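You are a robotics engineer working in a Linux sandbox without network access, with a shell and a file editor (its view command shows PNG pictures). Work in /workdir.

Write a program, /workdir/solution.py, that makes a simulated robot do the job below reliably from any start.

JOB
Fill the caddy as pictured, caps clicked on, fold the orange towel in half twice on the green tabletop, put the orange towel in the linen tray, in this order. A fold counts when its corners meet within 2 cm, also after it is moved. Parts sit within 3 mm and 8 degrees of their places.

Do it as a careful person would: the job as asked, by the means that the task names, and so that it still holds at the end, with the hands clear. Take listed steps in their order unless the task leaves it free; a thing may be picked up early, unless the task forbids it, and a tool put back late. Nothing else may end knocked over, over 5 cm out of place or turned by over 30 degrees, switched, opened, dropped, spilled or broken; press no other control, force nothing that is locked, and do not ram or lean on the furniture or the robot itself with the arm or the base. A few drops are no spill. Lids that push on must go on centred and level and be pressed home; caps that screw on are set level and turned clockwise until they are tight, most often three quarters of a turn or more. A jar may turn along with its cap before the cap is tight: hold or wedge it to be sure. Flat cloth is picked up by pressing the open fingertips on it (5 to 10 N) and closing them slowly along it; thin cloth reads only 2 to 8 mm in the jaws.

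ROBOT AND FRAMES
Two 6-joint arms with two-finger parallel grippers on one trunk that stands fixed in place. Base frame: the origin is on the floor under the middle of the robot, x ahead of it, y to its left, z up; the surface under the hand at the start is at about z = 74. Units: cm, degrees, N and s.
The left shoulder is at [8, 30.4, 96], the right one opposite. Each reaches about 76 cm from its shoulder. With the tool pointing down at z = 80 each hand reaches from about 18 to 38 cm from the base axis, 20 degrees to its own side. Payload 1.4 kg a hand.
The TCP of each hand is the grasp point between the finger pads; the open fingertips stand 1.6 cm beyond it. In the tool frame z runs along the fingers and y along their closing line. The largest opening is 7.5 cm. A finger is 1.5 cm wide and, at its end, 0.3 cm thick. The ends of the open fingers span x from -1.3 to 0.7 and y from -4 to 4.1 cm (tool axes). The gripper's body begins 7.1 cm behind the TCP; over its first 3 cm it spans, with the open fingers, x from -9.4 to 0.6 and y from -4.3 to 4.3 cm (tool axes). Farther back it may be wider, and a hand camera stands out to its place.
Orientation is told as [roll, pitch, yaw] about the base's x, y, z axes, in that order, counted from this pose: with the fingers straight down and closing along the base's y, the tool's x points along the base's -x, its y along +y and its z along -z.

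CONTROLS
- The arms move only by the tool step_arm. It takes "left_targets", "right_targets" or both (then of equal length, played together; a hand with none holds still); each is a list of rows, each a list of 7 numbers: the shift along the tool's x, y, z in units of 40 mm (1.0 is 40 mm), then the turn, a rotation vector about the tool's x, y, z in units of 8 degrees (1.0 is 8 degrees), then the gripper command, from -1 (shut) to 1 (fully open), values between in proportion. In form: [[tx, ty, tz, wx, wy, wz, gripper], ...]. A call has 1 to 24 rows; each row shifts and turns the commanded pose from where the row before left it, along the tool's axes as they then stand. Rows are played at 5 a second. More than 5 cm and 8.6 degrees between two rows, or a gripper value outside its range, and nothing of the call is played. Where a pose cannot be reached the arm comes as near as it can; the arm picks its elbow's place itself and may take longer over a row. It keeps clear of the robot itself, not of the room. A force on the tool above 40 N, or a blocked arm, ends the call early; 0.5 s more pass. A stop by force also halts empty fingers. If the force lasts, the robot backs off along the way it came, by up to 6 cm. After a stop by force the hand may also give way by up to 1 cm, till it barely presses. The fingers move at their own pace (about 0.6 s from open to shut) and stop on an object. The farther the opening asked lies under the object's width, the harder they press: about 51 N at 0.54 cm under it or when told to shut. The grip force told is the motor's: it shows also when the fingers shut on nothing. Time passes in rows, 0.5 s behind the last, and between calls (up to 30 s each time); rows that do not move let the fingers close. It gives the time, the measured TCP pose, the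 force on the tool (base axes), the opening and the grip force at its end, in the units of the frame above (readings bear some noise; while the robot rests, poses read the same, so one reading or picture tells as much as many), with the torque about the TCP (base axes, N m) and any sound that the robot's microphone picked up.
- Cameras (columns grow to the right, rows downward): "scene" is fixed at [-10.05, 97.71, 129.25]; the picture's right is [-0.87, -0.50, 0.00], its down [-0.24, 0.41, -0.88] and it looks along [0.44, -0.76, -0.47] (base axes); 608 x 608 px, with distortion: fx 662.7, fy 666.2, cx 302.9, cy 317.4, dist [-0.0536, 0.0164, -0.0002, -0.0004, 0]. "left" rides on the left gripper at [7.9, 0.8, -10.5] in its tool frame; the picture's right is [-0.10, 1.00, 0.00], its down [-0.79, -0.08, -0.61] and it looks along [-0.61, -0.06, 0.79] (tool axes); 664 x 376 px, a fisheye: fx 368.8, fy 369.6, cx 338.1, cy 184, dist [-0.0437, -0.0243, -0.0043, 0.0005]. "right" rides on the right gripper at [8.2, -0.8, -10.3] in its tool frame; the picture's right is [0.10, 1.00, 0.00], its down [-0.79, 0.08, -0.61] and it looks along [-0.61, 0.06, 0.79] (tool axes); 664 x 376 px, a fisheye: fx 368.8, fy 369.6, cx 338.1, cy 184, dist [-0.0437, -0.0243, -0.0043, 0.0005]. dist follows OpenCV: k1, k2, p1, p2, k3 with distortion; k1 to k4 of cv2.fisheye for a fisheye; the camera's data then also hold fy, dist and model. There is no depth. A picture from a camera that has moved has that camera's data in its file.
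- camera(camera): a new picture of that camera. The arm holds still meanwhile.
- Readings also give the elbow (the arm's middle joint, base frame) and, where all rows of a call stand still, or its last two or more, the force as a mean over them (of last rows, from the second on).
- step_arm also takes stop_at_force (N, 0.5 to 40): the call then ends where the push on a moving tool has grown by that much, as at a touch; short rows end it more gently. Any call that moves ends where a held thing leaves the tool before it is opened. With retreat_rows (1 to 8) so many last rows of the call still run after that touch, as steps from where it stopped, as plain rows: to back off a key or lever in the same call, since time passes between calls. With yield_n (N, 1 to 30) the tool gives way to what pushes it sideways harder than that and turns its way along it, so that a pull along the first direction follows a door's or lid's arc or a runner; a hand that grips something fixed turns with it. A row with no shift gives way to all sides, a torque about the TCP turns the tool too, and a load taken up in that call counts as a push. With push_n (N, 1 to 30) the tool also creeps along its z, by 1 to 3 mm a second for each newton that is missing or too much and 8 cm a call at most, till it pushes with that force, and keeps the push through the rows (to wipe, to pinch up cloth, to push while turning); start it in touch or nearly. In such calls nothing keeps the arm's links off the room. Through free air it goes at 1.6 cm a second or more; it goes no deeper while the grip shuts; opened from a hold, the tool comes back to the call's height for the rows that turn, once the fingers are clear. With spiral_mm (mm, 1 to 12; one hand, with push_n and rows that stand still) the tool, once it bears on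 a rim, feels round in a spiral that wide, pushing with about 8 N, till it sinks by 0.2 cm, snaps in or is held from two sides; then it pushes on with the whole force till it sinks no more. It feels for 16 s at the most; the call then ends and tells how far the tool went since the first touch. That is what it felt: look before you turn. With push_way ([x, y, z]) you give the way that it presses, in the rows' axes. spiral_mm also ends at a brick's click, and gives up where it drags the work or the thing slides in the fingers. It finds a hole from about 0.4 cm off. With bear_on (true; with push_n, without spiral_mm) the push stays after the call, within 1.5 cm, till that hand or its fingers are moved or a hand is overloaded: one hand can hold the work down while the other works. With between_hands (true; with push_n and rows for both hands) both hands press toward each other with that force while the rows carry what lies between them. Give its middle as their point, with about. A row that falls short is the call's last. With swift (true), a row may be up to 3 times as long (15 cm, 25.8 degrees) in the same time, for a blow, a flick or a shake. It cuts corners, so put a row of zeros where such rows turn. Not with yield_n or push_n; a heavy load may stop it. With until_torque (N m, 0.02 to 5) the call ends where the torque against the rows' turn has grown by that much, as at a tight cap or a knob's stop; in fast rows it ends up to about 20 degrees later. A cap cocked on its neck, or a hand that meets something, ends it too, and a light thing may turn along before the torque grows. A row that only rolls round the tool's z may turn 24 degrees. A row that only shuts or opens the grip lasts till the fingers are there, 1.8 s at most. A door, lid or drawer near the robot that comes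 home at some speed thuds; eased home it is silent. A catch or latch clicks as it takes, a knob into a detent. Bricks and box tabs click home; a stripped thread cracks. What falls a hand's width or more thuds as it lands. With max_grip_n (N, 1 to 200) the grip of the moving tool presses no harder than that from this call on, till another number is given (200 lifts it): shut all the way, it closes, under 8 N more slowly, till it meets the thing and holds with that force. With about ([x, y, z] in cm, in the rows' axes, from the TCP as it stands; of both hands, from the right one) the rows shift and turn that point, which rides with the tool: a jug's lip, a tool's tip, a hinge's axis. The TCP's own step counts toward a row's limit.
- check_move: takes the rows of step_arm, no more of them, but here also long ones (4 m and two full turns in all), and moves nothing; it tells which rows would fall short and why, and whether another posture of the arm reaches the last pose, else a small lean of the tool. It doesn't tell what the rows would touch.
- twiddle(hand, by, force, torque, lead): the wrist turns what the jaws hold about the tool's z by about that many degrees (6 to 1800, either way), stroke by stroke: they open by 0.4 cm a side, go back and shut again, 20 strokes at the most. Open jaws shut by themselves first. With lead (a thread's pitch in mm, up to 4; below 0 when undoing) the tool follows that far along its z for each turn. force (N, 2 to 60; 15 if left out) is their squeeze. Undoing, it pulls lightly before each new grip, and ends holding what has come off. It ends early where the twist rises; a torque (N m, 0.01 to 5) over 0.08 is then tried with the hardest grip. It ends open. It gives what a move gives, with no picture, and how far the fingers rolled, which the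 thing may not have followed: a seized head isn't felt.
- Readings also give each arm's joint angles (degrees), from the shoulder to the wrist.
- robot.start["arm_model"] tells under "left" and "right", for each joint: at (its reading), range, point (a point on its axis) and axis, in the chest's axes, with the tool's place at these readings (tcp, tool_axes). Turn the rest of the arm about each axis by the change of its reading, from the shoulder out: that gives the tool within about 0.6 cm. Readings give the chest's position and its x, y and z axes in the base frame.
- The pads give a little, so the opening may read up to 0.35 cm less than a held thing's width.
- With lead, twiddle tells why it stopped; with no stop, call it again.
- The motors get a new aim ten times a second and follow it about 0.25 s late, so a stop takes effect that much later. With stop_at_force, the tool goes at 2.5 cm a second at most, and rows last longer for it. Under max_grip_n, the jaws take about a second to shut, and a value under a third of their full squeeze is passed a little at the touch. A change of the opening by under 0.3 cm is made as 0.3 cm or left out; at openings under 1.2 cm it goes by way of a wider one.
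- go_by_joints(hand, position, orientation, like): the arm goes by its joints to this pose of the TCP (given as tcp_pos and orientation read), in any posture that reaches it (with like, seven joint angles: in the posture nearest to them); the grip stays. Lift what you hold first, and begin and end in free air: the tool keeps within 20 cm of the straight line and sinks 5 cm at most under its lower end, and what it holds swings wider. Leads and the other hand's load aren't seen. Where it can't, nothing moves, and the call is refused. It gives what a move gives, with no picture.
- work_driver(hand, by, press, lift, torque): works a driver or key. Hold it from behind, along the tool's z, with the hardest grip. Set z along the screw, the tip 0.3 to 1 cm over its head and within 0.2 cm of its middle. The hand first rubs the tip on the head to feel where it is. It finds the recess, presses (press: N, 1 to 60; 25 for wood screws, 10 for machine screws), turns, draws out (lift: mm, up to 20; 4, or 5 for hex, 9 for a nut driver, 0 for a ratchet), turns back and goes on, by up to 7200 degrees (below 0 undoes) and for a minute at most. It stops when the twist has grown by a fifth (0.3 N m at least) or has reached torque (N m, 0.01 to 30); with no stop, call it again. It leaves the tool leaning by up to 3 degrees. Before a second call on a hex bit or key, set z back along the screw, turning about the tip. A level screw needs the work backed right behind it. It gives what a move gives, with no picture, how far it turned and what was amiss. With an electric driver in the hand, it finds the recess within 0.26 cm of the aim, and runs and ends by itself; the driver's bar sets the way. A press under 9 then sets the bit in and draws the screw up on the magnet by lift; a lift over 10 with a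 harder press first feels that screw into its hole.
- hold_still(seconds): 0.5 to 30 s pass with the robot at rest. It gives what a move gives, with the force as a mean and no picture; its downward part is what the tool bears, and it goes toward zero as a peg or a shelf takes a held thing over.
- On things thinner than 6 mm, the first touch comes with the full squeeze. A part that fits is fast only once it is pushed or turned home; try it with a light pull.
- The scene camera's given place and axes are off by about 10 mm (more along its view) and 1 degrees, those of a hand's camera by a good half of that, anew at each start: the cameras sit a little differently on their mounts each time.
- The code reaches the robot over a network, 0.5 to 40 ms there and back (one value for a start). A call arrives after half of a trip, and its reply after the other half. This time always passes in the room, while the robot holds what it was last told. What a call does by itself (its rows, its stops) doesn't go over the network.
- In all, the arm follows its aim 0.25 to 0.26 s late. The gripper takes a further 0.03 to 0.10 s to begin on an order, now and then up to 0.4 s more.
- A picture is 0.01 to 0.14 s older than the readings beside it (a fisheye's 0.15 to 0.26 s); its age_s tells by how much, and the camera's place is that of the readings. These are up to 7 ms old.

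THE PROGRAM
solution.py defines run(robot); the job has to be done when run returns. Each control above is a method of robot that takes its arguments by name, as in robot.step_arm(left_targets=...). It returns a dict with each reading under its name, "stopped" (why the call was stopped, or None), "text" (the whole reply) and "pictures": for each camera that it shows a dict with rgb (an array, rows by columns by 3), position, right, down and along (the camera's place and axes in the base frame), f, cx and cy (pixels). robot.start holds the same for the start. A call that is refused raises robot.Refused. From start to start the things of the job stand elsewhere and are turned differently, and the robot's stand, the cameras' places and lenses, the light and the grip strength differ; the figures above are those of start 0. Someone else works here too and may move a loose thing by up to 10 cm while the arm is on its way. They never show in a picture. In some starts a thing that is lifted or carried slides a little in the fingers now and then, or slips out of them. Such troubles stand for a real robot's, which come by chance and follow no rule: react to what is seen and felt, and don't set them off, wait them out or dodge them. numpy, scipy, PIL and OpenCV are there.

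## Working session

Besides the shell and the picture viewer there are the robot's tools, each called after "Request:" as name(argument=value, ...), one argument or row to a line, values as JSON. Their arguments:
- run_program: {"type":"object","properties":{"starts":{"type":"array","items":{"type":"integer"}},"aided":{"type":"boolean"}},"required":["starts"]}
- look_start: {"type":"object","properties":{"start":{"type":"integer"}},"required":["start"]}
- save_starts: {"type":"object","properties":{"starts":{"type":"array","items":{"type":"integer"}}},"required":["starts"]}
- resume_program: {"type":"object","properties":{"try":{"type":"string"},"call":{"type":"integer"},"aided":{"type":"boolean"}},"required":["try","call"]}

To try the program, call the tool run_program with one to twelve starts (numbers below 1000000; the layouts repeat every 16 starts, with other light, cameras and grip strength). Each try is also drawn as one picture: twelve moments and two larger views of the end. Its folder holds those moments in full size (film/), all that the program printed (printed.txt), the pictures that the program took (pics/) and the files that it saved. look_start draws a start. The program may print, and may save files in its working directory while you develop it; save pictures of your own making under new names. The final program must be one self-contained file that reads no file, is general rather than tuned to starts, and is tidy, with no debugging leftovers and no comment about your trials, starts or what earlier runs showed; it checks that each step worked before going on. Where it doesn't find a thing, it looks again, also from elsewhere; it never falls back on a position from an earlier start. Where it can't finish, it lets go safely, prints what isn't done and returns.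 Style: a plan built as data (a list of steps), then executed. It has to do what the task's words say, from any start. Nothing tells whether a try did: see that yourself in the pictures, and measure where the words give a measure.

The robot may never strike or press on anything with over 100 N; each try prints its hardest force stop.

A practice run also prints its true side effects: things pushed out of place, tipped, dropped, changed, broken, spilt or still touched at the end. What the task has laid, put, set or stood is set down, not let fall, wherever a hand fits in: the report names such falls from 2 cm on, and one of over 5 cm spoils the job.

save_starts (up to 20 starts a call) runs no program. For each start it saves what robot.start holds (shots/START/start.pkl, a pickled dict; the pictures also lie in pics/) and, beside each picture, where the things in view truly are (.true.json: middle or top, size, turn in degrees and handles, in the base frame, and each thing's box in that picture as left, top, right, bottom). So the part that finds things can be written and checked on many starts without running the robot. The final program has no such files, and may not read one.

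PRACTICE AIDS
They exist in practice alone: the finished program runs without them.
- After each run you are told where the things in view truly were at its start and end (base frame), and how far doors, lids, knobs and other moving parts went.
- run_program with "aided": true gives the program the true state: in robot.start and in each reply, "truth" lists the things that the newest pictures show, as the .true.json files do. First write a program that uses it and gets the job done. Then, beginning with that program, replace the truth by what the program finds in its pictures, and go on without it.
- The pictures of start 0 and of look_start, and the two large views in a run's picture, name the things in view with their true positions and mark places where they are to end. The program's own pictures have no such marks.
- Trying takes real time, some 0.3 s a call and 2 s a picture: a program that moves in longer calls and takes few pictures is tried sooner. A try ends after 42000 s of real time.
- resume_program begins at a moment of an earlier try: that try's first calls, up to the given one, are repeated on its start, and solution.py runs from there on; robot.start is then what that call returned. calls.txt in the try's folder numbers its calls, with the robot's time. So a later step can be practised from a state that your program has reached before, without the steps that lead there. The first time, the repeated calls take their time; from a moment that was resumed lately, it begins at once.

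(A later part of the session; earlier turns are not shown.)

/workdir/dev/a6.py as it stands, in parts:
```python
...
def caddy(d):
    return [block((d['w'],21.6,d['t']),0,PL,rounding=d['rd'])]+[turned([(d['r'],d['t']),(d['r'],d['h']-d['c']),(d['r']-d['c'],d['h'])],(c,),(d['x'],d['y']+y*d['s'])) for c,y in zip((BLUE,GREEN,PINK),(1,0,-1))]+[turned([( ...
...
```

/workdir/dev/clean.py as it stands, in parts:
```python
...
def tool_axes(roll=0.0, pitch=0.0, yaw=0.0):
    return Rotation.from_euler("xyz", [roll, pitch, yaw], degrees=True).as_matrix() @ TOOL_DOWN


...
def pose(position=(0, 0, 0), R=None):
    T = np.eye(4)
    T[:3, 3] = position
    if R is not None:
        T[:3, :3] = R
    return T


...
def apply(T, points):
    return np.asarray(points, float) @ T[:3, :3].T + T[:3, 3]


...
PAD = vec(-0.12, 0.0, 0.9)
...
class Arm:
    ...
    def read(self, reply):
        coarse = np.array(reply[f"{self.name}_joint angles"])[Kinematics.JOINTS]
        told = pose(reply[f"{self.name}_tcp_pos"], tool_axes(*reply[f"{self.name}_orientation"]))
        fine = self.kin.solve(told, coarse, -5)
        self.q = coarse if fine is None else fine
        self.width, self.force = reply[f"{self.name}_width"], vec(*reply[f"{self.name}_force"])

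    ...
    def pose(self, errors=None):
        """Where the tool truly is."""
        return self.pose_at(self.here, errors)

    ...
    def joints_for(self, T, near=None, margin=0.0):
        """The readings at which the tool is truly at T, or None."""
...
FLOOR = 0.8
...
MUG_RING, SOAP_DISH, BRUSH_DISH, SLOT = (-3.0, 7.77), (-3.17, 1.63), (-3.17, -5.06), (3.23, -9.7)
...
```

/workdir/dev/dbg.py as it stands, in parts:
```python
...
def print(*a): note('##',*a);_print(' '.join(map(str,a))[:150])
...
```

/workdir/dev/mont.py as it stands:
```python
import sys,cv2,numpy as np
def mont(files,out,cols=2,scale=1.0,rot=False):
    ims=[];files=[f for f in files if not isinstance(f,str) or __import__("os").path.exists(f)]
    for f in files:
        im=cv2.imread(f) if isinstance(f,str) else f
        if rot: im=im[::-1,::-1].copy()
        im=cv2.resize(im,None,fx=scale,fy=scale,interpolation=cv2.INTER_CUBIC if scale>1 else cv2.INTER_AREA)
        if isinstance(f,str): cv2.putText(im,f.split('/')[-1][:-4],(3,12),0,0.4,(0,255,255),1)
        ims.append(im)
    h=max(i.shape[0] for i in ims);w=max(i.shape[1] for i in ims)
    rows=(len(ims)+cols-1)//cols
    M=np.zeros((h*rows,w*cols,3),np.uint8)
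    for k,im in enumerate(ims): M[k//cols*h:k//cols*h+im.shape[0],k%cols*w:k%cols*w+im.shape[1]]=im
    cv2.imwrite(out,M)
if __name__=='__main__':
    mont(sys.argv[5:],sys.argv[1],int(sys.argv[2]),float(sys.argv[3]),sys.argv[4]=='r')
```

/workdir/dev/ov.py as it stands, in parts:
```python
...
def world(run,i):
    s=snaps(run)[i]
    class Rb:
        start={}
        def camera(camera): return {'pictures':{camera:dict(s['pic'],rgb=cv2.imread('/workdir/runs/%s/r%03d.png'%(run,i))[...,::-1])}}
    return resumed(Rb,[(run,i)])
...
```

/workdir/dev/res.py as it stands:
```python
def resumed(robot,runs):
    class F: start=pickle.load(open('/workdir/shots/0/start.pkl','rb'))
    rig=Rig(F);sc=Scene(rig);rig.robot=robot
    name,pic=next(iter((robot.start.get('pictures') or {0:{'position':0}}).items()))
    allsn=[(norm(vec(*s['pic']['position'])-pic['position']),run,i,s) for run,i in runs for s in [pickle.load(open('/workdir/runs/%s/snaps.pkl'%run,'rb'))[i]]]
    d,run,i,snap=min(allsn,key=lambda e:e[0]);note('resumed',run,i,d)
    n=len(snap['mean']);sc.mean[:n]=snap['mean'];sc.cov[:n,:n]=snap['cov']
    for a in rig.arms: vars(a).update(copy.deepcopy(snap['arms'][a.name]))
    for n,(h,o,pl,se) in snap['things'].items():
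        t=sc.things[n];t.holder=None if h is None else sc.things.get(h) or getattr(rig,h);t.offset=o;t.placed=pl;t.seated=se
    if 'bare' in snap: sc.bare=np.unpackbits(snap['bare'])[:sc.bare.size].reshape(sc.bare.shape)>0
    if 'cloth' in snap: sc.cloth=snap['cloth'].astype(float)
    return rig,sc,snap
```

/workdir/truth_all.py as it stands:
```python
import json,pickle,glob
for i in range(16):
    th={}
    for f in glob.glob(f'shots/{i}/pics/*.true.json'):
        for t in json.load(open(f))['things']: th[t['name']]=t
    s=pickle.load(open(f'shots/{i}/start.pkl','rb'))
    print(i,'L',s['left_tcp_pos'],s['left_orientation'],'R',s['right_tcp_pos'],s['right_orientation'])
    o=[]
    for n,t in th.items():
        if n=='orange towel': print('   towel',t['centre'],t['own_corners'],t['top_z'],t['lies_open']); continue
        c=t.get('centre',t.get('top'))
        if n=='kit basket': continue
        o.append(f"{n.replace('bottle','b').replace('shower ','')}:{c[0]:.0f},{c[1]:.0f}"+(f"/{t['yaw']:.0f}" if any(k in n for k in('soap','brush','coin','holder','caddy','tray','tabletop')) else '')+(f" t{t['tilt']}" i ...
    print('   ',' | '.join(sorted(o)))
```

```bash
cd /workdir && grep -n "STEP seat the coin" -A32 runs/093_start95/log.txt | cut -c1-220; cat dev/m2.py; cat dev/mm.py; ls runs/093_start95 | head -20
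```

```text
54:  [80 c235] STEP seat the coin
55-  [83 c241] took 0.19 [6.32 1.46 0.64] [  0.35 -15.     0.84] [  9.   -40.     0.24] [-0.16 -0.08 -0.12]
56-  [87 c253] peck [-0.2  0.   0. ] seen [ 0.25 -0.25  0.79] 27.6 [-1.3  0.   5.4]
57-  [89 c260] peck [-0.2 -0.1  0. ] seen [ 0.22 -0.24  0.96] 27.3 [-1.6 -0.7  6.7]
58-  [91 c266] peck [-0.2  0.1  0. ] seen [0.44 0.23 1.27] 28.9 [-2.2 -0.6  6.2]
59-  [93 c272] peck [-0.2  0.   0. ] seen [ 0.32 -0.22  0.81] 27.3 [-2.8  1.2  4.8]
60-  [95 c279] peck [-0.2  -0.22  0.  ] seen [ 0.   -0.26  0.82] 26.8 [-2.6  0.5  6.6]
61-  [97 c285] peck [-0.2   0.22  0.  ] seen [-0.18  0.59  0.09] 26.7 [-0.2  0.7  2. ]
62-  [100 c293] check failed
63-  [100 c293] STEP find the towel
64-  [110 c315] benches [(array([35., -9.]), 0, np.float64(6.2)), (array([28., -9.]), 0, np.float64(4.8))] [ 43.31 -15.06  74.  ] [ 50.73 -52.18  -9.67]
65-  [110 c315] STEP slide the tray aside
66-  [111 c319] STEP stand the coin holder aside
67-  [114 c325] took 2.91 [3.84 2.59 0.19] [-0.01 -5.1   1.15] [ 0.   -5.    0.45] [0.16 0.01 0.06]
68-  [117 c336] STEP spread the towel
69-  [121 c348] corners left [36. -2.] [([33.7, -5.9], 1.06, -21, 7), ([37.0, -2.2], 0.55, -75, 10)]
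70-  [122 c350] corners left [36.99 -2.23] []
71-  [122 c350] pinched left [39.52 -5.44] -120 0 0.68
72-  [122 c350] s0 one hand MAX 9.8 37.4 -14.6 115.1 | 31.9 -8.7 80.7 | 34.3 -8.1 90.6 | 28.8 -9.8 131.0 sides 35.3 10.2 40.8 18.7 open 0.09 L 30.2 -7.1 132.1 0.62 R 28.5 -42.0 97.4 7.5
73-  [122 c350] trailed 31.0 28.0 77.5 | 33.4 2.7 74.3 | 35.5 10.4 75.4 | 28.2 46.0 81.5 sides 25.6 8.1 36.8 18.7 open 0.35 L 30.1 46.9 82.8 0.62 R 28.5 -42.0 97.4 7.5
74-  [125 c365] pinched right [32.47  6.56] 13 -5 0.5
75-  [125 c365] span 53.74253527018281 52.53340505824842
76-  [125 c365] s1 hang 20.1 7.6 81.4 | 21.8 -34.4 101.1 | 22.0 -21.0 77.0 | 22.2 17.6 97.8 sides 46.4 27.6 43.8 19.3 open 0.2 L 23.5 16.1 100.1 0.53 R 23.0 -34.5 99.9 0.5
77-  [125 c365] s2 laid 37.3 7.2 74.3 | 48.7 -29.4 79.3 | 31.0 -19.8 74.3 | 49.2 12.4 76.6 sides 38.7 20.7 37.1 13.2 open 0.53 L 50.6 10.8 78.4 0.53 R 50.0 -29.2 77.9 0.5
78-  [126 c383] corners right [ 30. -29.] [([31.3, -19.9], 0.35, 9, 99)]
79-  [127 c385] corners right [ 31.34 -19.86] [([31.4, -19.7], 0.18, 10, 99)]
80-  [127 c385] pinched right [ 35.35 -20.59] 55 0 0.4
81-  [127 c385] span 47.55125913576685 45.08225983042734
82-  [127 c385] s3 hang 16.3 5.7 84.5 | 23.3 -29.9 77.1 | 22.8 -32.1 102.9 | 22.4 13.9 100.7 sides 37.0 25.9 46.1 19.2 open 0.15 L 23.6 12.5 103.2 0.5 R 23.0 -31.1 103.1 0.4
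83-  [127 c385] s4 laid 36.1 19.8 74.3 | 31.2 -29.2 74.3 | 49.9 -30.3 78.0 | 49.2 12.5 76.2 sides 49.2 19.1 42.8 15.1 open 0.71 L 50.5 10.7 78.2 0.5 R 50.3 -28.9 78.1 0.4
84-  [128 c404] corners left [30. 11.] [([35.8, 19.7], 0.24, -52, 18)]
85-  [129 c406] corners left [35.76 19.66] [([35.6, 19.8], 0.17, -53, 14)]
86-  [129 c406] pinched left [39.1  17.71] -99 0 0.43
"""crops: RUN:n (logging run) or RUN@n (clean run)"""
import glob,re,sys,cv2,numpy as np
sys.path.insert(0,'dev');from mont import mont;from pm import pics
ims=[];x0,x1,y0,y1=map(int,sys.argv[3].split(','))
for a in sys.argv[4:]:
    run,ns=re.split('[:@]',a)
    for n in map(int,ns.split(',')):
        f=pics(run)[n] if '@' in a else glob.glob('runs/%s*/'%run)[0]+'r%03d.png'%n
        im=cv2.imread(f)[::-1,::-1][y0:y1,x0:x1].copy();cv2.putText(im,'%s %d'%(run,n),(3,12),0,0.4,(0,255,255),1);ims.append(im)
mont(ims,'v/m.png',int(sys.argv[1]),float(sys.argv[2]))
"""mm.py RUNNO COLS SCALE r4 s2 ... : montage of hand (upright) and cropped scene pictures"""
import sys,glob;sys.path.insert(0,'/workdir/dev')
from mont import mont
import cv2
R=glob.glob('/workdir/runs/%s*/'%sys.argv[1])[0];ims=[]
for k in sys.argv[4:]:
    im=cv2.imread(R+'%s%03d.%s'%(k[0].lower(),int(k[1:]),'jpg' if k[0]=='o' else 'png'))
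    if im is None: continue
    im=im[::-1,::-1].copy() if k[0]=='r' else im if k[0]=='o' else cv2.resize(im[0:344] if k[0]=='S' else im[130:400,70:547],(664,376))
    cv2.putText(im,k,(3,16),0,0.6,(0,255,255),1);ims.append(im)
mont(ims,'/workdir/v/m.png',int(sys.argv[2]),float(sys.argv[3]))
calls.txt
film
film.png
log.txt
o000.jpg
o001.jpg
o002.jpg
o003.jpg
o004.jpg
o005.jpg
o006.jpg
o007.jpg
o008.jpg
o009.jpg
o010.jpg
o011.jpg
o012.jpg
o013.jpg
o014.jpg
o015.jpg
```

```bash
cd /workdir && for r in runs/08[6-9]_* runs/09[1-3]_*; do [ -f $r/log.txt ] || continue; echo "== $r"; awk '/STEP seat the coin/{f=1} /STEP find the towel/{f=0} f' $r/log.txt | cut -c1-170 | grep -v STEP; done
```

```text
== runs/086_start65
  [77 c216] took 0.2 [3.88 1.2  0.57] [ -0.07 -14.93 -24.19] [  0.   -50.     0.59] [-0.15 -0.04 -0.14]
  [81 c227] peck [-0.2  0.   0. ] seen [0.03 0.03 0.18] 35.8 [ 0.9 -1.   3.5]
  [82 c231] check [-0.05  0.04 -0.04] 2.1 [ 1.   -0.08 -0.01] False
== runs/086_start67
  [117 c342] took 0.18 [2.82 1.2  0.56] [  0.33 -14.92  -2.23] [  0.   -50.    -0.13] [-0.14 -0.3  -0.25]
  [121 c354] peck [-0.2  0.   0. ] seen [ 0.02 -0.09  0.08] 35.7 [-2.4  0.8  3.4]
  [122 c358] check [ 0.07 -0.15  0.07] 0.3 [1.   0.06 0.  ] False
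== runs/087_start68
  [84 c241] took 0.18 [7.16 1.2  0.62] [ -0.04 -15.54  11.84] [  0.   -50.     0.24] [ 0.17  0.13 -0.1 ]
  [88 c253] peck [-0.2  0.   0. ] seen [ 0.09 -0.03  0.27] 35.8 [-0.3 -0.1  1.7]
  [89 c257] check [-0.1  -0.09 -0.07] 2.1 [ 1.    0.07 -0.01] False
== runs/087_start74
  [89 c259] took 0.2 [4.64 1.2  0.53] [  0.14 -14.61  -0.47] [  0.   -50.     1.42] [-0.04  0.04 -0.07]
  [93 c272] peck [-0.2  0.   0. ] seen [ 0.01 -0.04  0.24] 35.7 [-0.7 -0.2  2.5]
  [94 c276] check [-0.05  0.04 -0.04] 1.0 [ 1.   -0.06 -0.  ] False
== runs/088_start72
  [80 c234] took 0.17 [7.16 1.2  0.51] [ -0.06 -14.92 -24.25] [  0.   -50.     0.12] [ 0.08 -0.02 -0.06]
  [84 c245] peck [-0.2  0.   0. ] seen [ 0.06 -0.06  0.23] 35.7 [ 0.5 -0.4  2.1]
  [85 c249] check [-0.03  0.01 -0.02] 2.2 [ 1.   -0.09  0.  ] False
== runs/088_start75
  [127 c365] took 0.22 [7.16 1.2  0.66] [ -0.21 -14.97  18.4 ] [  0.   -50.     0.79] [-0.   -0.02 -0.36]
  [131 c377] peck [-0.2  0.   0. ] seen [-0.02 -0.03  0.26] 35.6 [-0.6 -0.5  2.5]
  [132 c381] check [-0.05 -0.08 -0.03] 2.7 [ 1.    0.09 -0.01] False
== runs/089_start73
  [121 c354] took 0.22 [7.16 1.2  0.53] [  0.22 -14.68 -30.82] [  0.   -50.    -0.09] [-0.28  0.1  -0.27]
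  [125 c365] peck [-0.2  0.   0. ] seen [-0.01 -0.03  0.31] 35.7 [-1.7 -0.4  2. ]
  [126 c369] check [-0.01  0.11 -0.01] 0.9 [ 1.   -0.07 -0.  ] False
== runs/089_start76
  [82 c240] took 0.2 [7.16 1.2  0.5 ] [ -0.21 -15.1  -18.77] [  0.   -50.     0.37] [-0.05  0.   -0.34]
  [86 c252] peck [-0.2  0.   0. ] seen [ 0.11 -0.13  0.26] 35.5 [ 0.9 -0.6  2.5]
  [87 c256] check [ 0.07 -0.1   0.07] 6.1 [0.99 0.11 0.01] False
  [87 c256] ## coin: it sits askew
  [90 c263] took 0.46 [1.04 1.2  1.09] [ -2.37 -49.82   6.11] [  0.   -50.     0.35] [-0.03 -0.14 -0.04]
  [94 c274] peck [-0.2  0.   0. ] seen [-0.17 -0.1   0.14] 5.8 [ 0.  -0.5  1.8]
  [95 c278] check [-0.05 -0.27 -0.02] 1.6 [ 1.   -0.01 -0.  ] False
== runs/089_start78
  [103 c297] took 0.17 [1.71 1.2  0.84] [-0.06 -9.9  36.54] [ -0.   -50.    -0.12] [ 0.01 -0.06 -0.08]
  [107 c308] peck [-0.2  0.   0. ] seen [0.04 0.04 0.24] 40.6 [ 0.5 -0.3  1.5]
  [109 c314] check [ 0.04 -0.05  0.03] 2.1 [ 1.   -0.01  0.01] False
== runs/089_start79
  [79 c226] took 0.24 [6.3  1.46 0.64] [  0.07 -15.08   0.53] [  9.   -40.     0.01] [ 0.03 -0.19 -0.13]
  [83 c240] peck [-0.2  0.   0. ] seen [ 0.49 -0.21  0.75] 27.4 [-3.5  0.4  3.5]
  [85 c247] peck [-0.35 -0.1   0.  ] seen [-0.06 -0.18  0.73] 26.8 [-0.9 -0.1  4.9]
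  [86 c251] check [ 0.01 -0.03  0.01] 2.0 [ 1.   -0.03 -0.  ] False
== runs/091_start108
  [79 c226] took 0.2 [7.16 1.2  0.5 ] [  0.28 -14.75 -19.37] [ -0.   -50.     0.42] [-0.12 -0.15 -0.24]
  [83 c237] peck [-0.2  0.   0. ] seen [ 0.04 -0.11  0.29] 35.7 [-0.7  0.9  1.6]
  [85 c243] check [ 0.   -0.09  0.02] 1.7 [1.   0.   0.01] False
== runs/091_start85
  [96 c286] took 0.16 [6.98 1.46 0.67] [ -0.16 -15.72 -24.34] [  9.   -40.    -1.19] [ 0.11 -0.02 -0.09]
  [100 c299] peck [-0.2  0.   0. ] seen [0.17 0.05 1.1 ] 27.2 [-4.5 -0.3  4.9]
  [102 c307] peck [-0.2 -0.1  0. ] seen [-0.15 -0.18  0.73] 26.8 [-2.   0.5  4.4]
  [103 c311] check [-0.04  0.07 -0.02] 1.5 [ 1.   -0.07 -0.01] False
== runs/091_start87
  [92 c262] took 0.87 [7.16 1.2  0.74] [  0.06 -14.73  23.54] [ -0.   -50.     0.06] [-0.22 -0.05 -0.69]
  [92 c262] ## coin: the fingers missed it
  [95 c273] took 0.21 [6.31 1.2  0.86] [  0.08 -29.99  23.35] [  0.   -50.     0.05] [-0.03 -0.02 -0.1 ]
  [99 c283] peck [-0.2  0.   0. ] seen [ 0.15 -0.09  0.42] 21.0 [-0.4 -1.6  2.6]
  [101 c289] check [-0.02  0.01 -0.01] 2.5 [ 1.    0.01 -0.01] False
== runs/091_start88
  [78 c228] took 0.21 [7.16 1.2  0.51] [ -0.2  -15.09 -23.78] [  0.   -50.    -0.07] [-0.14  0.07 -0.28]
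  [82 c239] peck [-0.2  0.   0. ] seen [0.01 0.01 0.28] 35.7 [-0.8 -1.3  2. ]
  [83 c243] check [-0.01  0.04 -0.  ] 3.3 [1.   0.02 0.  ] False
== runs/092_start80
  [90 c261] took 0.2 [1.45 1.12 0.56] [ -0.01  -5.38 -10.5 ] [ -0.   -50.    -1.13] [-0.01  0.05 -0.01]
  [94 c273] peck [-0.2  0.   0. ] seen [-0.04 -0.12  0.03] 45.8 [-0.7  0.3  1.9]
  [95 c277] check [0.07 0.02 0.06] 0.9 [ 1.   -0.07  0.  ] False
== runs/092_start81
  [78 c233] took 0.2 [3.87 1.2  0.57] [  0.72 -14.84 -24.65] [  0.  -50.    0.6] [-0.13 -0.06 -0.14]
  [82 c246] peck [-0.2  0.   0. ] seen [ 0.04 -0.01  0.31] 36.0 [-1.2  0.7  1.9]
  [84 c252] check [-0.02  0.02  0.03] 3.1 [1.   0.05 0.01] False
== runs/092_start82
  [87 c257] took 0.2 [4.24 1.2  0.51] [ -0.07 -15.28 -20.18] [  0.  -50.   -0.2] [-0.01  0.11 -0.12]
  [91 c268] peck [-0.2  0.   0. ] seen [ 0.01 -0.07  0.26] 36.1 [ 0.1 -0.7  2.1]
  [92 c272] check [0.09 0.06 0.07] 3.2 [ 1.   -0.07  0.01] False
== runs/092_start83
  [101 c302] took 0.22 [2.75 1.2  0.55] [ -0.14 -14.85  -2.21] [  0.   -50.    -0.49] [-0.15 -0.04 -0.06]
  [105 c312] peck [-0.2  0.   0. ] seen [ 0.03 -0.07  0.26] 36.0 [0.4 0.1 2.1]
  [106 c316] check [0.   0.06 0.01] 0.6 [ 1.   -0.06 -0.  ] False
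== runs/092_start86
  [77 c225] took 0.17 [1.51 1.2  0.79] [-0.37 -4.54  3.61] [  0.   -50.    -0.08] [ 0.1   0.02 -0.01]
  [81 c237] peck [-0.2  0.   0. ] seen [ 0.08 -0.19  0.26] 45.8 [-1.5  0.5  2.1]
  [82 c241] check [0.12 0.01 0.12] 3.0 [ 0.99 -0.11  0.01] False
== runs/092_start90
  [77 c224] took 0.2 [4.6  1.2  0.53] [  0.17 -15.18  -1.01] [  0. -50.   1.] [-0.06 -0.2  -0.17]
  [81 c234] peck [-0.2  0.   0. ] seen [0.01 0.01 0.24] 35.8 [-0.2 -1.5  2.3]
  [82 c238] check [-0.05  0.03 -0.03] 4.1 [ 1.    0.05 -0.  ] False
== runs/093_start84
  [77 c228] took 0.2 [7.16 1.2  0.62] [  0.09 -15.22  12.45] [ -0.   -50.     0.26] [-0.14 -0.11 -0.33]
  [81 c239] peck [-0.2  0.   0. ] seen [ 0.09 -0.08  0.12] 35.8 [0.9 1.  2.4]
  [82 c243] check [ 0.09 -0.15  0.09] 2.6 [1.   0.08 0.01] False
== runs/093_start89
  [107 c306] took 0.17 [7.16 1.2  0.54] [ -0.   -15.4  -31.85] [  0.   -50.    -0.43] [ 0.06 -0.04 -0.03]
  [111 c318] peck [-0.2  0.   0. ] seen [-0.06 -0.03  0.23] 35.2 [-4.2  0.1  2.7]
  [112 c322] check [-0.06 -0.07 -0.06] 4.6 [ 1.   -0.05 -0.  ] False
== runs/093_start91
  [102 c290] took 0.17 [7.16 1.2  0.67] [ -0.44 -14.99  19.15] [  0.   -50.     0.92] [0.16 0.4  0.25]
  [106 c302] peck [-0.2  0.   0. ] seen [ 0.07 -0.01  0.24] 35.8 [-1.8  0.3  2.5]
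  [107 c306] check [-0.01 -0.12 -0.01] 1.6 [ 1.    0.07 -0.  ] False
== runs/093_start93
  [88 c255] took 0.2 [7.16 1.46 0.78] [  0.1  -15.41  30.36] [  9.   -40.     0.34] [-0.06  0.07 -0.2 ]
  [92 c267] peck [-0.2  0.   0. ] seen [ 0.16 -0.14  0.62] 27.0 [-1.2 -0.6  3.6]
  [93 c271] check [ 0.03 -0.05  0.03] 3.0 [0.99 0.11 0.  ] False
== runs/093_start94
  [83 c247] took 0.21 [1.68 1.2  0.84] [ -0.19 -10.1   36.19] [  0.   -50.    -0.22] [-0.1  -0.04 -0.15]
  [87 c257] peck [-0.2  0.   0. ] seen [0.15 0.01 0.21] 41.2 [-1.  -1.   3.3]
  [88 c261] check [0.06 0.06 0.06] 0.5 [ 1.   -0.08  0.  ] False
== runs/093_start95
  [83 c241] took 0.19 [6.32 1.46 0.64] [  0.35 -15.     0.84] [  9.   -40.     0.24] [-0.16 -0.08 -0.12]
  [87 c253] peck [-0.2  0.   0. ] seen [ 0.25 -0.25  0.79] 27.6 [-1.3  0.   5.4]
  [89 c260] peck [-0.2 -0.1  0. ] seen [ 0.22 -0.24  0.96] 27.3 [-1.6 -0.7  6.7]
  [91 c266] peck [-0.2  0.1  0. ] seen [0.44 0.23 1.27] 28.9 [-2.2 -0.6  6.2]
  [93 c272] peck [-0.2  0.   0. ] seen [ 0.32 -0.22  0.81] 27.3 [-2.8  1.2  4.8]
  [95 c279] peck [-0.2  -0.22  0.  ] seen [ 0.   -0.26  0.82] 26.8 [-2.6  0.5  6.6]
  [97 c285] peck [-0.2   0.22  0.  ] seen [-0.18  0.59  0.09] 26.7 [-0.2  0.7  2. ]
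  [100 c293] check failed
```

```bash
cd /workdir && python3 dev/m2.py 4 2 230,430,110,290 093_start95:86,87,89,93,95,97 093_start93:92 093_start91:106; python3 truth_all.py 2>/dev/null | head -40
```

```text
0 L [31.52, 36.66, 102.96] [0.6, -0.5, -0.9] R [30.78, -30.03, 102.96] [-0.9, -0.9, 0.9]
   towel [40.3, -12.3, 76.0] [[39.9, -6.4, 74.2], [48.2, -20.5, 74.3], [40.5, -25.2, 75.0], [33.3, 2.5, 74.3]] 79.9 0.26
    blue b cap:29,12 | caddy:45,36/-90 | coin:28,24/-100 t10 | conditioner b:22,31 | gel b:37,20 | green b cap:44,18 | green tabletop:47,-1/90 z74.0 | guest soap:34,50/-88 | linen tray:37,-36/-98 | pink b cap:28,37 | shampoo b:19,57 | small nail brush:27,50/32 | token holder:28,24/-100 | tooth mug:19,41
1 L [27.55, 28.39, 100.77] [0.3, -0.1, -0.1] R [27.29, -1.69, 95.84] [-0.3, -0.3, 0.3]
   towel [41.3, -12.2, 76.1] [[37.8, -7.5, 74.2], [52.2, -15.1, 74.3], [48.3, -23.4, 74.8], [29.3, -4.9, 74.3]] 80.3 0.26
    blue b cap:22,11 | caddy:50,36/-90 | coin:33,28/-115 t10 | conditioner b:29,45 | gel b:41,54 | green b cap:39,44 | green tabletop:52,-1/90 z74.0 | guest soap:22,43/-174 | pink b cap:54,19 | shampoo b:28,36 | small nail brush:29,56/31 | token holder:33,28/-115 | tooth mug:33,11
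2 L [34.98, 18.59, 95.92] [0.5, -0.4, 0.0] R [32.16, -9.04, 95.87] [-0.2, -0.4, 0.4]
   towel [43.0, -15.5, 76.2] [[39.0, -11.4, 74.2], [54.1, -17.4, 74.3], [50.9, -25.7, 75.2], [30.7, -9.9, 74.3]] 80.4 0.25
    blue b cap:34,43 | caddy:50,26/-90 | coin:45,12/-110 t10 | conditioner b:24,22 | gel b:42,-1 | green b cap:36,17 | green tabletop:52,-11/90 z74.0 | guest soap:34,8/158 | leaflet:71,22 | pink b cap:28,29 | shampoo b:30,37 | small nail brush:38,32/124 | token holder:46,12/-110 | tooth mug:32,50
3 L [28.63, 17.3, 98.49] [0.3, -0.2, -0.3] R [31.19, -11.89, 95.9] [0.1, -0.2, 0.4]
   towel [49.4, -18.9, 76.1] [[45.7, -14.4, 74.2], [60.3, -21.5, 74.3], [56.8, -29.7, 74.9], [37.4, -12.3, 74.3]] 80.2 0.25
    blue b cap:22,32 | caddy:50,26/-90 | coin:31,18/-92 t10 | conditioner b:23,6 | gel b:31,25 | green b cap:22,27 | green tabletop:52,-11/90 z74.0 | guest soap:31,37/-88 | linen tray:37,-48/-92 | pink b cap:33,11 | shampoo b:38,28 | small nail brush:21,41/-54 | token holder:31,18/-92 | tooth mug:50,48
4 L [35.35, 17.36, 95.89] [-0.3, 0.1, -0.2] R [30.95, -12.28, 95.91] [0.8, 0.0, 0.2]
   towel [44.5, -6.0, 76.1] [[42.2, -0.8, 74.2], [54.1, -11.9, 74.3], [48.3, -18.4, 74.7], [35.1, 3.6, 74.3]] 80.9 0.25
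    blue b cap:48,16 | caddy:55,32/-90 | coin:51,10/-77 t10 | conditioner b:30,26 | gel b:33,45 | green b cap:40,39 | green tabletop:57,-6/90 z74.0 | guest soap:32,8/63 | linen tray:51,-46/-71 | pink b cap:36,20 | shampoo b:28,18 | small nail brush:46,48/119 | token holder:51,10/-77 | tooth mug:30,38
5 L [18.16, 53.48, 98.87] [1.1, 0.4, 0.5] R [27.18, -0.28, 95.91] [0.7, 0.2, 0.4]
   towel [50.1, -6.4, 76.1] [[49.3, -0.8, 74.2], [58.5, -14.3, 74.3], [51.1, -19.2, 75.3], [43.6, 4.9, 74.3]] 80.3 0.26
    blue b cap:49,57 | coin:42,29/-113 t10 | conditioner b:43,18 | gel b:40,39 | green b cap:35,31 | green tabletop:57,4/90 z74.0 | guest soap:34,63/-150 | linen tray:40,-38/-92 | pink b cap:30,40 | shampoo b:41,49 | small nail brush:27,22/-50 | token holder:43,29/-113 | tooth mug:33,52
6 L [25.05, 10.44, 101.13] [-0.6, 0.3, -0.3] R [32.02, -9.09, 95.91] [0.6, 0.1, 0.2]
   towel [48.7, -17.5, 76.1] [[46.1, -12.3, 74.2], [58.8, -22.5, 74.3], [53.4, -29.6, 75.1], [37.9, -8.0, 74.3]] 80.2 0.25
    blue b cap:36,14 | caddy:50,22/-90 | coin:27,7/-86 t10 | conditioner b:34,22 | gel b:28,-0 | green b cap:36,33 | guest soap:30,38/-67 | leaflet:70,11 | pink b cap:45,0 | shampoo b:25,28 | small nail brush:26,16/-87 | token holder:27,7/-86 | tooth mug:46,38
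7 L [35.31, 18.04, 95.89] [0.3, -0.5, -0.1] R [26.84, -5.61, 98.14] [0.1, -0.4, 0.2]
   towel [54.8, -13.9, 76.1] [[54.0, -8.1, 74.2], [63.0, -21.8, 74.3], [55.5, -26.9, 75.0], [47.4, -3.0, 74.3]] 80.1 0.25
    blue b cap:35,15 | caddy:60,26/-90 | coin:50,6/-66 t10 | conditioner b:42,34 | gel b:34,44 | green b cap:50,35 | green tabletop:62,-11/90 z74.0 | guest soap:44,20/107 | pink b cap:52,-0 | shampoo b:32,37 | small nail brush:48,43/-40 | token holder:51,6/-66 | tooth mug:37,25
8 L [33.82, 20.7, 98.03] [0.3, -0.4, 0.0] R [27.01, -2.64, 95.8] [-0.1, 0.4, 0.4]
   towel [51.4, -10.7, 76.1] [[48.0, -6.0, 74.2], [62.2, -13.9, 74.3], [58.1, -21.9, 75.0], [38.0, -2.1, 74.3]] 80.4 0.25
    blue b cap:43,50 | caddy:55,32/-90 | coin:43,13/-114 t10 | conditioner b:34,29 | gel b:23,18 | green b cap:37,51 | green tabletop:57,-6/90 z74.0 | guest soap:30,36/-139 | pink b cap:32,16 | shampoo b:35,7 | small nail brush:41,34/108 | token holder:43,13/-114 | tooth mug:29,47
9 L [28.75, 16.43, 99.11] [0.2, 1.1, -0.1] R [26.89, -3.93, 95.91] [0.6, 0.1, 0.3]
   towel [52.8, -15.2, 76.1] [[53.4, -9.4, 74.2], [59.2, -24.7, 74.3], [51.0, -27.8, 75.4], [49.1, -2.6, 74.3]] 80.0 0.25
    blue b cap:34,47 | caddy:60,32/-90 | coin:41,10/-120 t10 | conditioner b:36,6 | gel b:48,30 | green b cap:60,49 | green tabletop:62,-6/90 z74.0 | guest soap:33,34/139 | pink b cap:41,50 | shampoo b:40,44 | small nail brush:60,14/-20 | token holder:42,10/-120 | tooth mug:33,24
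10 L [28.05, 56.98, 95.98] [0.9, 0.0, 0.2] R [26.67, -4.96, 95.92] [0.5, 0.3, 0.3]
   towel [48.4, -9.9, 76.1] [[48.3, -4.1, 74.2], [55.8, -18.5, 74.3], [48.0, -22.5, 75.4], [42.1, 5.3, 74.3]] 80.3 0.26
    blue b cap:47,60 | caddy:60,36/-90 | coin:34,15/-91 t10 | conditioner b:34,22 | gel b:36,39 | green b cap:45,29 | green tabletop:62,-1/90 z74.0 | guest soap:46,39/-144 | pink b cap:44,10 | shampoo b:44,16 | small nail brush:35,50/8 | token holder:34,15/-91 | tooth mug:48,50
11 L [32.06, 23.01, 99.82] [-0.5, -0.2, 0.1] R [26.9, -5.0, 95.85] [-0.1, -0.3, 0.2]
   towel [47.4, -17.4, 76.1] [[45.8, -11.9, 74.2], [56.9, -23.9, 74.3], [50.2, -29.9, 75.2], [38.7, -7.2, 74.3]] 80.3 0.26
    blue b cap:59,9 | caddy:60,32/-90 | coin:52,10/-72 t10 | conditioner b:52,47 | gel b:33,52 | green b cap:45,10 | green tabletop:62,-6/90 z74.0 | guest soap:36,43/121 | pink b cap:32,33 | shampoo b:30,26 | small nail brush:44,23/-88 | token holder:53,10/-72 | tooth mug:40,32
12 L [31.8, 10.34, 95.97] [0.3, -0.4, -0.3] R [34.72, -18.87, 95.87] [-0.3, -0.2, 0.2]
   towel [40.5, -23.9, 76.1] [[37.6, -18.9, 74.2], [50.9, -28.2, 74.3], [46.0, -35.7, 75.1], [27.9, -13.4, 74.3]] 80.1 0.26
    blue b cap:22,24 | caddy:50,22/-90 | coin:47,2/-109 t10 | conditioner b:23,44 | gel b:22,31 | green b cap:25,17 | green tabletop:52,-16/90 z74.0 | guest soap:30,36/-178 | leaflet:71,19 | pink b cap:53,41 | shampoo b:28,-6 | small nail brush:37,-1/174 | token holder:47,2/-109 | tooth mug:36,24
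13 L [31.52, 28.55, 95.96] [0.3, -0.5, 0.0] R [27.09, -2.33, 95.88] [0.6, 0.2, 0.4]
```

View /workdir/v/m.png

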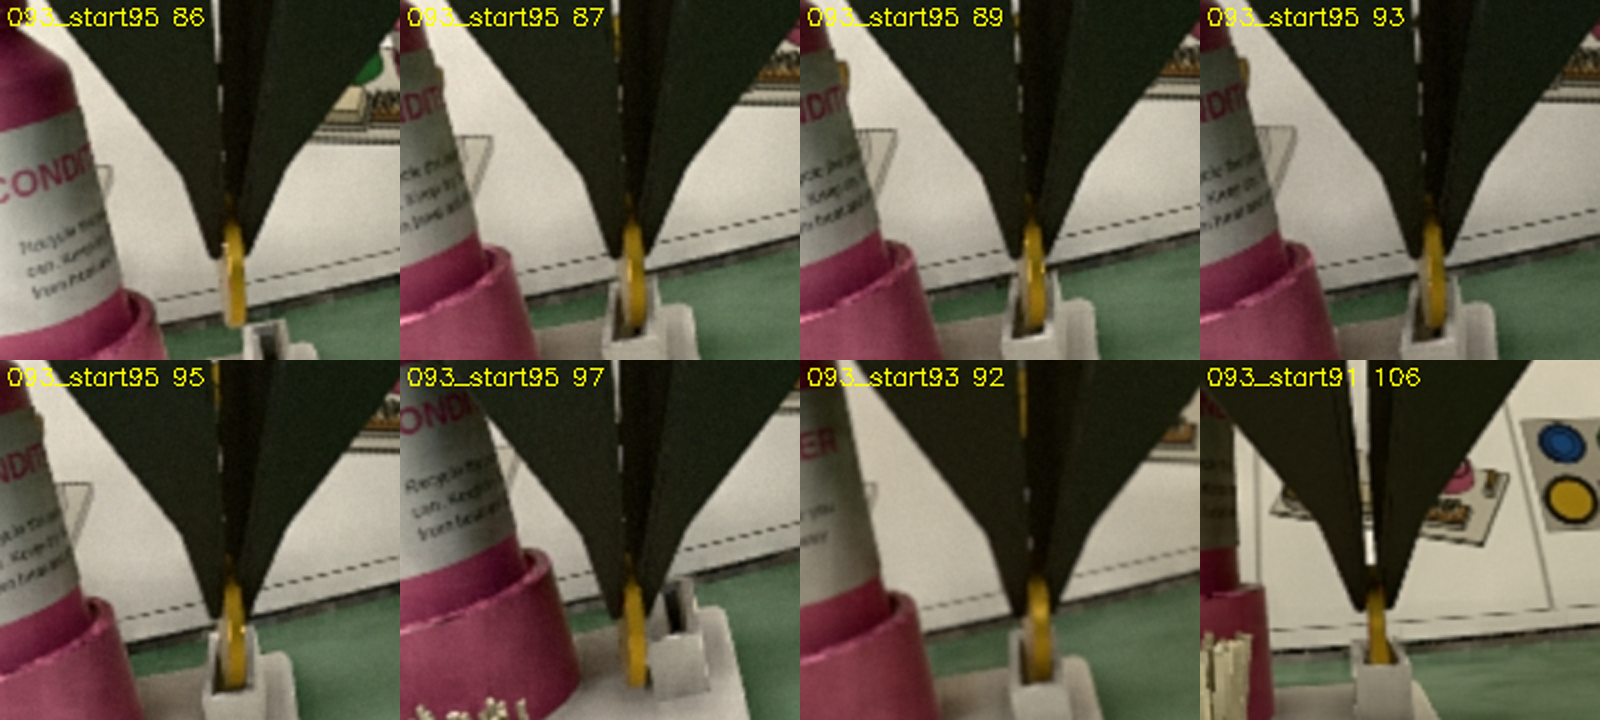

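```bash
cd /workdir && grep -c "check failed" runs/0[789]*/log.txt | grep -v ":0"; echo; for r in runs/08[6-9]_* runs/09[1-3]_*; do [ -f $r/log.txt ] || continue; echo "== $r: $(awk '/STEP find the towel/{exit} /##/' $r/log.txt | sed 's/.*## //' | cut -c1-50 | sort | uniq -c | tr -s ' ' | tr '\n' ';')"; done; cat dev/ov.py dev/rp.py | head -80
```

```text
runs/093_start95/log.txt:1

== runs/086_start65: 
== runs/086_start67:  1 brush: the arm did not follow; 1 green bottle: stopped in row 5 (left hand): the he; 1 pink cap: it does not show where it was; 1 soap: it does not go in;
== runs/087_start68:  1 brush: stopped in row 7 (left hand): the held thin;
== runs/087_start74: 
== runs/088_start72:  1 green bottle: it does not show where it was;
== runs/088_start75:  1 blue bottle: the left hand cannot reach [62.3 39. ; 1 mug: it has been moved; 2 soap: it does not go in;
== runs/089_start73:  1 blue cap: it has been moved; 1 brush: it does not go in; 1 brush: the left hand cannot reach [58.6 25.3 85.8]; 1 brush: the left hand cannot reach [58.6 25.5 83.7]; 1 brush: the left hand cannot reach [58.6 25.6 86.1]; 1 brush: the left hand cannot reach [58.7 25.5 85.8];
== runs/089_start76:  1 blue cap: it does not show where it was; 1 coin: it sits askew; 1 green bottle: it does not show where it was; 2 green bottle: the arm did not follow;
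== runs/089_start78:  2 blue bottle: it does not show where it was; 1 blue bottle: the arm did not follow; 1 soap: it does not go in;
== runs/089_start79:  1 mug: it has been moved;
== runs/091_start108: 
== runs/091_start85:  1 soap: it does not show where it was;
== runs/091_start87:  1 blue bottle: it has been moved; 1 blue cap: it has been moved; 1 brush: the left hand cannot reach [56.4 20.7 81.3]; 1 coin: the fingers missed it;
== runs/091_start88:  1 green bottle: it does not show where it was;
== runs/092_start80:  1 mug: it does not show where it was; 1 soap: stopped in row 6 (left hand): the held thing;
== runs/092_start81:  1 blue cap: the arm did not follow;
== runs/092_start82:  1 blue bottle: stopped in row 5 (left hand): the hel; 1 green cap: it has been moved; 1 pink bottle: stopped in row 5 (left hand): the hel;
== runs/092_start83:  1 brush: the arm did not follow; 1 soap: it does not go in; 1 soap: the arm did not follow;
== runs/092_start86: 
== runs/092_start90: 
== runs/093_start84: 
== runs/093_start89:  1 blue bottle: the left hand cannot reach [64.9 37.7; 1 brush: the left hand cannot reach [58.6 25.1 83.3]; 1 brush: the left hand cannot reach [58.7 25.1 88.1]; 1 brush: the left hand cannot reach [58.7 25.2 83.6]; 1 brush: the left hand cannot reach [58.7 25.2 85.9]; 1 brush: the left hand cannot reach [58.7 26.4 81.9];
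== runs/093_start91:  1 soap: it does not go in;
== runs/093_start93:  3 brush: it does not show where it was; 2 brush: the fingers missed it;
== runs/093_start94:  2 blue bottle: it does not show where it was; 3 soap: the arm did not follow;
== runs/093_start95:  1 soap: it has been moved; 1 soap: stopped in row 5 (left hand): the held thing;
"""offline views from a run's snapshots"""
import glob,pickle,sys,os,re,functools
sys.path.insert(0,'/workdir/dev')
from mont import mont
for f in sorted(glob.glob('/workdir/src/*.py')): exec(open(f).read())
def note(*a): pass
np.set_printoptions(suppress=True,linewidth=200,precision=2)
exec(open('/workdir/dev/res.py').read().replace("pickle.load(open('/workdir/runs/%s/snaps.pkl'%run,'rb'))","snaps(run)"))
@functools.cache
def snaps(run): return pickle.load(open('/workdir/runs/%s/snaps.pkl'%run,'rb'))
def oldview(run,i):
    run=glob.glob('/workdir/runs/%s*'%run)[0].split('/')[-1];s=snaps(run)[i]
    class Rb:
        start={}
        def camera(camera): return {'pictures':{camera:dict(s['pic'],rgb=cv2.imread('/workdir/runs/%s/r%03d.png'%(run,i))[...,::-1])}}
    rig,sc,snap=resumed(Rb,[(run,i)]);return sc.look(getattr(rig,s['arm']))
def world(run,i):
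    s=snaps(run)[i]
    class Rb:
        start={}
        def camera(camera): return {'pictures':{camera:dict(s['pic'],rgb=cv2.imread('/workdir/runs/%s/r%03d.png'%(run,i))[...,::-1])}}
    return resumed(Rb,[(run,i)])
def stepsnap(run,name):
    return [int(re.search(r'\[(\d+)',l).group(1)) for l in open('/workdir/runs/%s/log.txt'%run) if 'STEP '+name in l]
FULL=[r for r in ['072_start45','073_start50','073_start55','081_start64','081_start70','086_start65','086_start67','087_start68','087_start74','088_start72','088_start75','089_start73','089_start76','089_start78','089_start79','091_start85','091_start87','091_start88','091_start108'] if os.path.getsize('/workdir/runs/%s/snaps.pkl'%r)]
exec(open('/workdir/dev/vt.py').read())
import json,os
NAMES={'caddy':'shower caddy','blue bottle':'shampoo bottle','green bottle':'shower gel bottle','pink bottle':'conditioner bottle','mug':'tooth mug','blue cap':'blue bottle cap','green cap':'green bottle cap','pink cap':'pink bottle cap','soap':'guest soap','brush':'small nail brush','coin holder':'token holder','coin':'shower coin'}
def note(*a): print(' ',*a)
class Fake:
    def __init__(s,start): s.start=start
    def camera(s,camera): return {'pictures':{camera:s.p}}
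def loadpic(f):
    p=json.load(open(f[:-4]+'.json'));p['rgb']=cv2.imread(f)[...,::-1];return p
def fresh(layout):
    start=pickle.load(open('/workdir/shots/%d/start.pkl'%layout,'rb'));rb=Fake(start);rig=Rig(rb);return rb,rig,Scene(rig)
def feed(rb,rig,f,width=7.5):
    arm=rig.left if 'left' in f else rig.right
    p=loadpic(f);T=camera_pose(p)@inverse(arm.mount)
    turn=-bearing(T[:3,3]-arm.kin.points[0]);q=arm.kin.solve(T,vec(turn,20,85,65,90,wrap(turn+bearing(-T[:3,0]))),-5)
    arm.travelled=norm(q-arm.q);arm.way=np.sign(q-arm.q).astype(int);arm.q=q;arm.width=width;rb.p=p;return arm
def pics(run,cam='left'): return sorted(glob.glob('/workdir/runs/%s/pics/*_%s.png'%(run,cam)))[1:]
def restore(rb,rig,sc,snap,f):
    n=len(snap['mean']);sc.mean[:n]=snap['mean'];sc.cov[:n,:n]=snap['cov']
    for a in rig.arms: vars(a).update(copy.deepcopy(snap['arms'][a.name]))
    for n,(h,o,pl,*se) in snap['things'].items():
        t=sc.things[n];t.holder=None if h is None else sc.things.get(h) or getattr(rig,h);t.offset=o;t.placed=pl;t.seated=se[0] if se else h in('caddy',)
    if 'bare' in snap: sc.bare=np.unpackbits(snap['bare'])[:sc.bare.size].reshape(sc.bare.shape)>0
    rb.p=dict(snap['pic'],rgb=cv2.imread(f)[...,::-1]);return getattr(rig,snap['arm'])
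```

```bash
cd /workdir && for r in 093_start89 089_start73; do awk '/STEP seat the brush/{f=1} /STEP seat the mug/{f=0} f' runs/$r/log.txt | cut -c1-190; done; awk '/STEP seat the blue bottle/{f=1} /STEP seat the green bottle/{f=0} f' runs/093_start89/log.txt | cut -c1-190
```

```text
  [63 c183] STEP seat the brush
  [66 c189] took 2.34 [3.58 1.31 1.37] [ -8.26 -30.02 -20.94] [ -8.   -30.    89.52] [-0.18  0.02 -0.16]
  [67 c192] ## brush: the left hand cannot reach [58.7 25.2 83.6]
  [71 c203] took 2.27 [1.5  1.86 1.54] [ -7.74 -45.25 -21.61] [ -8.   -45.    89.55] [-0.05 -0.07  0.  ]
  [72 c206] ## brush: the left hand cannot reach [58.7 25.1 88.1]
  [76 c217] took 2.13 [5.72 0.6  1.64] [  7.71 -25.06 -21.76] [  8.   -25.   -90.49] [ 0.02 -0.1   0.24]
  [77 c223] ## brush: the left hand cannot reach [58.7 26.4 81.9]
  [81 c234] took 2.34 [3.38 1.31 2.17] [ -7.71 -29.45 -23.35] [ -8.   -30.    89.51] [-0.46  0.03 -0.4 ]
  [82 c238] ## brush: the left hand cannot reach [58.6 25.1 83.3]
  [86 c249] took 2.13 [1.5  1.86 2.35] [ -8.42 -45.9  -22.73] [ -8.   -45.    89.53] [ 0.24  0.06 -0.12]
  [87 c253] ## brush: the left hand cannot reach [58.7 25.2 85.9]
  [91 c264] took 2.34 [5.66 0.6  2.45] [  8.41 -24.25 -23.98] [  8.   -25.   -90.48] [-0.42 -0.   -0.25]
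  [95 c275] peck [0. 0. 0.] seen [-0.38 -0.15  0.39] 1.2 [-9.7  0.2  1.7]
  [96 c279] check [-0.  0. -0.] 0.0 [1. 0. 0.] False
  [60 c179] STEP seat the brush
  [63 c185] took 2.33 [3.56 1.31 1.37] [ -8.09 -30.05 -20.56] [ -8.   -30.    89.73] [-0.03 -0.03 -0.19]
  [64 c188] ## brush: the left hand cannot reach [58.7 25.5 85.8]
  [68 c199] took 2.13 [1.5  1.86 1.54] [ -7.74 -45.55 -21.17] [ -8.   -45.    89.87] [ 0.47 -0.08 -0.06]
  [69 c202] ## brush: the left hand cannot reach [58.6 25.6 86.1]
  [73 c213] took 2.35 [6.06 0.6  1.63] [  8.55 -25.   -20.92] [  8.   -25.   -90.16] [-0.21 -0.17 -0.59]
  [77 c226] peck [0. 0. 0.] seen [-0.29 -0.08  0.54] 0.7 [-8.4  0.3  2.2]
  [79 c232] peck [ 0.  -0.1  0. ] seen [-0.28 -0.13  0.55] 0.8 [-8.7  0.   1.4]
  [81 c238] peck [0.  0.1 0. ] seen [-0.47  0.05  0.43] 0.8 [-8.7  1.2  1.5]
  [83 c244] peck [0.15 0.   0.  ] seen [-0.31 -0.12  0.56] 1.0 [-9.5  0.1  2.3]
  [85 c250] peck [ 0.15 -0.22  0.  ] seen [ 0.36 -0.2   0.96] 1.0 [-7.9  0.4  3.5]
  [87 c256] peck [0.15 0.22 0.  ] seen [0.19 0.09 1.  ] 1.3 [-9.1  1.1  4.2]
  [89 c262] peck [0.15 0.   0.  ] seen [ 0.54 -0.19  1.19] 1.4 [-13.3   0.7   5.2]
  [89 c262] ## brush: it does not go in
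  [93 c274] took 2.31 [3.96 1.31 2.16] [ -7.82 -30.05 -20.49] [ -8.   -30.    89.86] [-0.18 -0.05 -0.09]
  [94 c279] ## brush: the left hand cannot reach [58.6 25.5 83.7]
  [98 c290] took 2.29 [1.5  1.86 2.34] [ -7.61 -45.19 -20.  ] [ -8.   -45.    89.85] [-0.05 -0.01 -0.08]
  [99 c294] ## brush: the left hand cannot reach [58.6 25.3 85.8]
  [103 c305] took 2.33 [5.85 0.6  2.43] [  8.18 -24.51 -20.63] [  8.   -25.   -90.13] [ 0.04  0.15 -0.24]
  [107 c317] peck [0. 0. 0.] seen [-0.6   0.07  0.21] 1.2 [-10.3  -0.2   1.1]
  [109 c323] peck [ 0.15 -0.1   0.  ] seen [-0.01  0.25  0.09] 0.4 [-10.    0.3   1.9]
  [110 c327] check [ 0.  0. -0.] 0.0 [1. 0. 0.] False
  [2 c10] STEP seat the blue bottle
  [5 c16] took 3.67 [4.13 3.05 0.38] [  0.34 -29.97   9.9 ] [  0.   -30.    -0.48] [-0.1  -0.15 -0.13]
  [6 c20] ## blue bottle: the left hand cannot reach [64.9 37.7 87.6]
  [10 c31] took 3.64 [4.25 3.03 0.57] [ -0.09 -34.78  30.06] [  0.  -35.    0.1] [-0.18 -0.08  0.08]
  [14 c41] peck [0. 0. 0.] seen [0.12 0.   0.62] 0.9 [-1.4  0.8  0.2]
  [15 c46] check [-0.34  0.03  0.19] 0.6 [ 1.   -0.02  0.01] False
```

```bash
cd /workdir && cat > dev/p1.py <<'E'
exec(open('/workdir/dev/ov.py').read())
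rig,sc,snap=world('093_start89',63)
arm=rig.left
print(arm.kin.limits.T)
for roll,pitch,yaw in ((-8,-30,90),(-8,-45,90),(8,-25,-90),(0,-30,0)):
    R=tool_axes(roll,pitch,yaw)
    for z in (0,2,4,6,8,10,12):
        T=pose(apply(sc.caddy.pose(),(*BRUSH_DISH,FLOOR+2.3+z))-R@PAD,R)
        print(roll,pitch,yaw,T[:3,3],arm.joints_for(T,margin=-1))
E
python3 dev/p1.py
```

```text
[[-148.  -88.   19.  -88.    2. -118.]
 [ 173.  118.  175.   88.  178.  118.]]
-8 -30 90 [58.58 25.26 77.81] [ 10.29  65.65  50.6   64.67 122.47  96.92]
-8 -30 90 [58.58 25.26 79.81] [ 10.29  64.3   48.64  67.99 122.47  96.92]
-8 -30 90 [58.58 25.26 81.81] [ 10.29  63.34  45.94  71.66 122.47  96.92]
-8 -30 90 [58.58 25.26 83.81] [ 10.29  62.87  42.3   75.77 122.47  96.91]
-8 -30 90 [58.58 25.26 85.81] [ 10.29  63.09  37.33  80.52 122.47  96.91]
-8 -30 90 [58.58 25.26 87.81] [ 10.29  64.62  29.77  86.55 122.47  96.92]
-8 -30 90 [58.58 25.26 89.81] None
-8 -45 90 [58.58 25.09 77.65] [ 14.93  75.    36.15  76.81 137.17 102.85]
-8 -45 90 [58.58 25.09 79.65] [ 14.93  73.87  33.88  80.22 137.17 102.85]
-8 -45 90 [58.58 25.09 81.65] [ 14.93  73.5   30.06  84.41 137.17 102.85]
-8 -45 90 [58.58 25.09 83.65] None
-8 -45 90 [58.58 25.09 85.65] None
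-8 -45 90 [58.58 25.09 87.65] None
-8 -45 90 [58.58 25.09 89.65] None
8 -25 -90 [58.58 26.29 77.86] [  0.81  60.41  60.27  54.21  66.78 -85.74]
8 -25 -90 [58.58 26.29 79.86] [  0.81  58.85  58.61  57.45  66.78 -85.74]
8 -25 -90 [58.58 26.29 81.86] [  0.81  57.59  56.38  60.95  66.78 -85.74]
8 -25 -90 [58.58 26.29 83.86] [  0.81  56.68  53.52  64.73  66.78 -85.74]
8 -25 -90 [58.58 26.29 85.86] [  0.81  56.19  49.88  68.85  66.78 -85.74]
8 -25 -90 [58.58 26.29 87.86] [  0.81  56.24  45.24  73.44  66.78 -85.74]
8 -25 -90 [58.58 26.29 89.86] [  0.81  57.09  39.08  78.75  66.78 -85.74]
0 -30 0 [58.15 25.81 77.82] [ 4.99 49.92 83.42 20.66 94.03  3.98]
0 -30 0 [58.15 25.81 79.82] [ 4.99 47.78 82.36 23.89 94.03  3.98]
0 -30 0 [58.15 25.81 81.82] [ 4.99 45.86 80.93 27.26 94.03  3.98]
0 -30 0 [58.15 25.81 83.82] [ 4.99 44.18 79.08 30.8  94.03  3.98]
0 -30 0 [58.15 25.81 85.82] [ 4.99 42.77 76.83 34.49 94.03  3.98]
0 -30 0 [58.15 25.81 87.82] [ 4.99 41.63 74.12 38.34 94.03  3.98]
0 -30 0 [58.15 25.81 89.82] [ 4.99 40.8  70.94 42.37 94.03  3.98]
```

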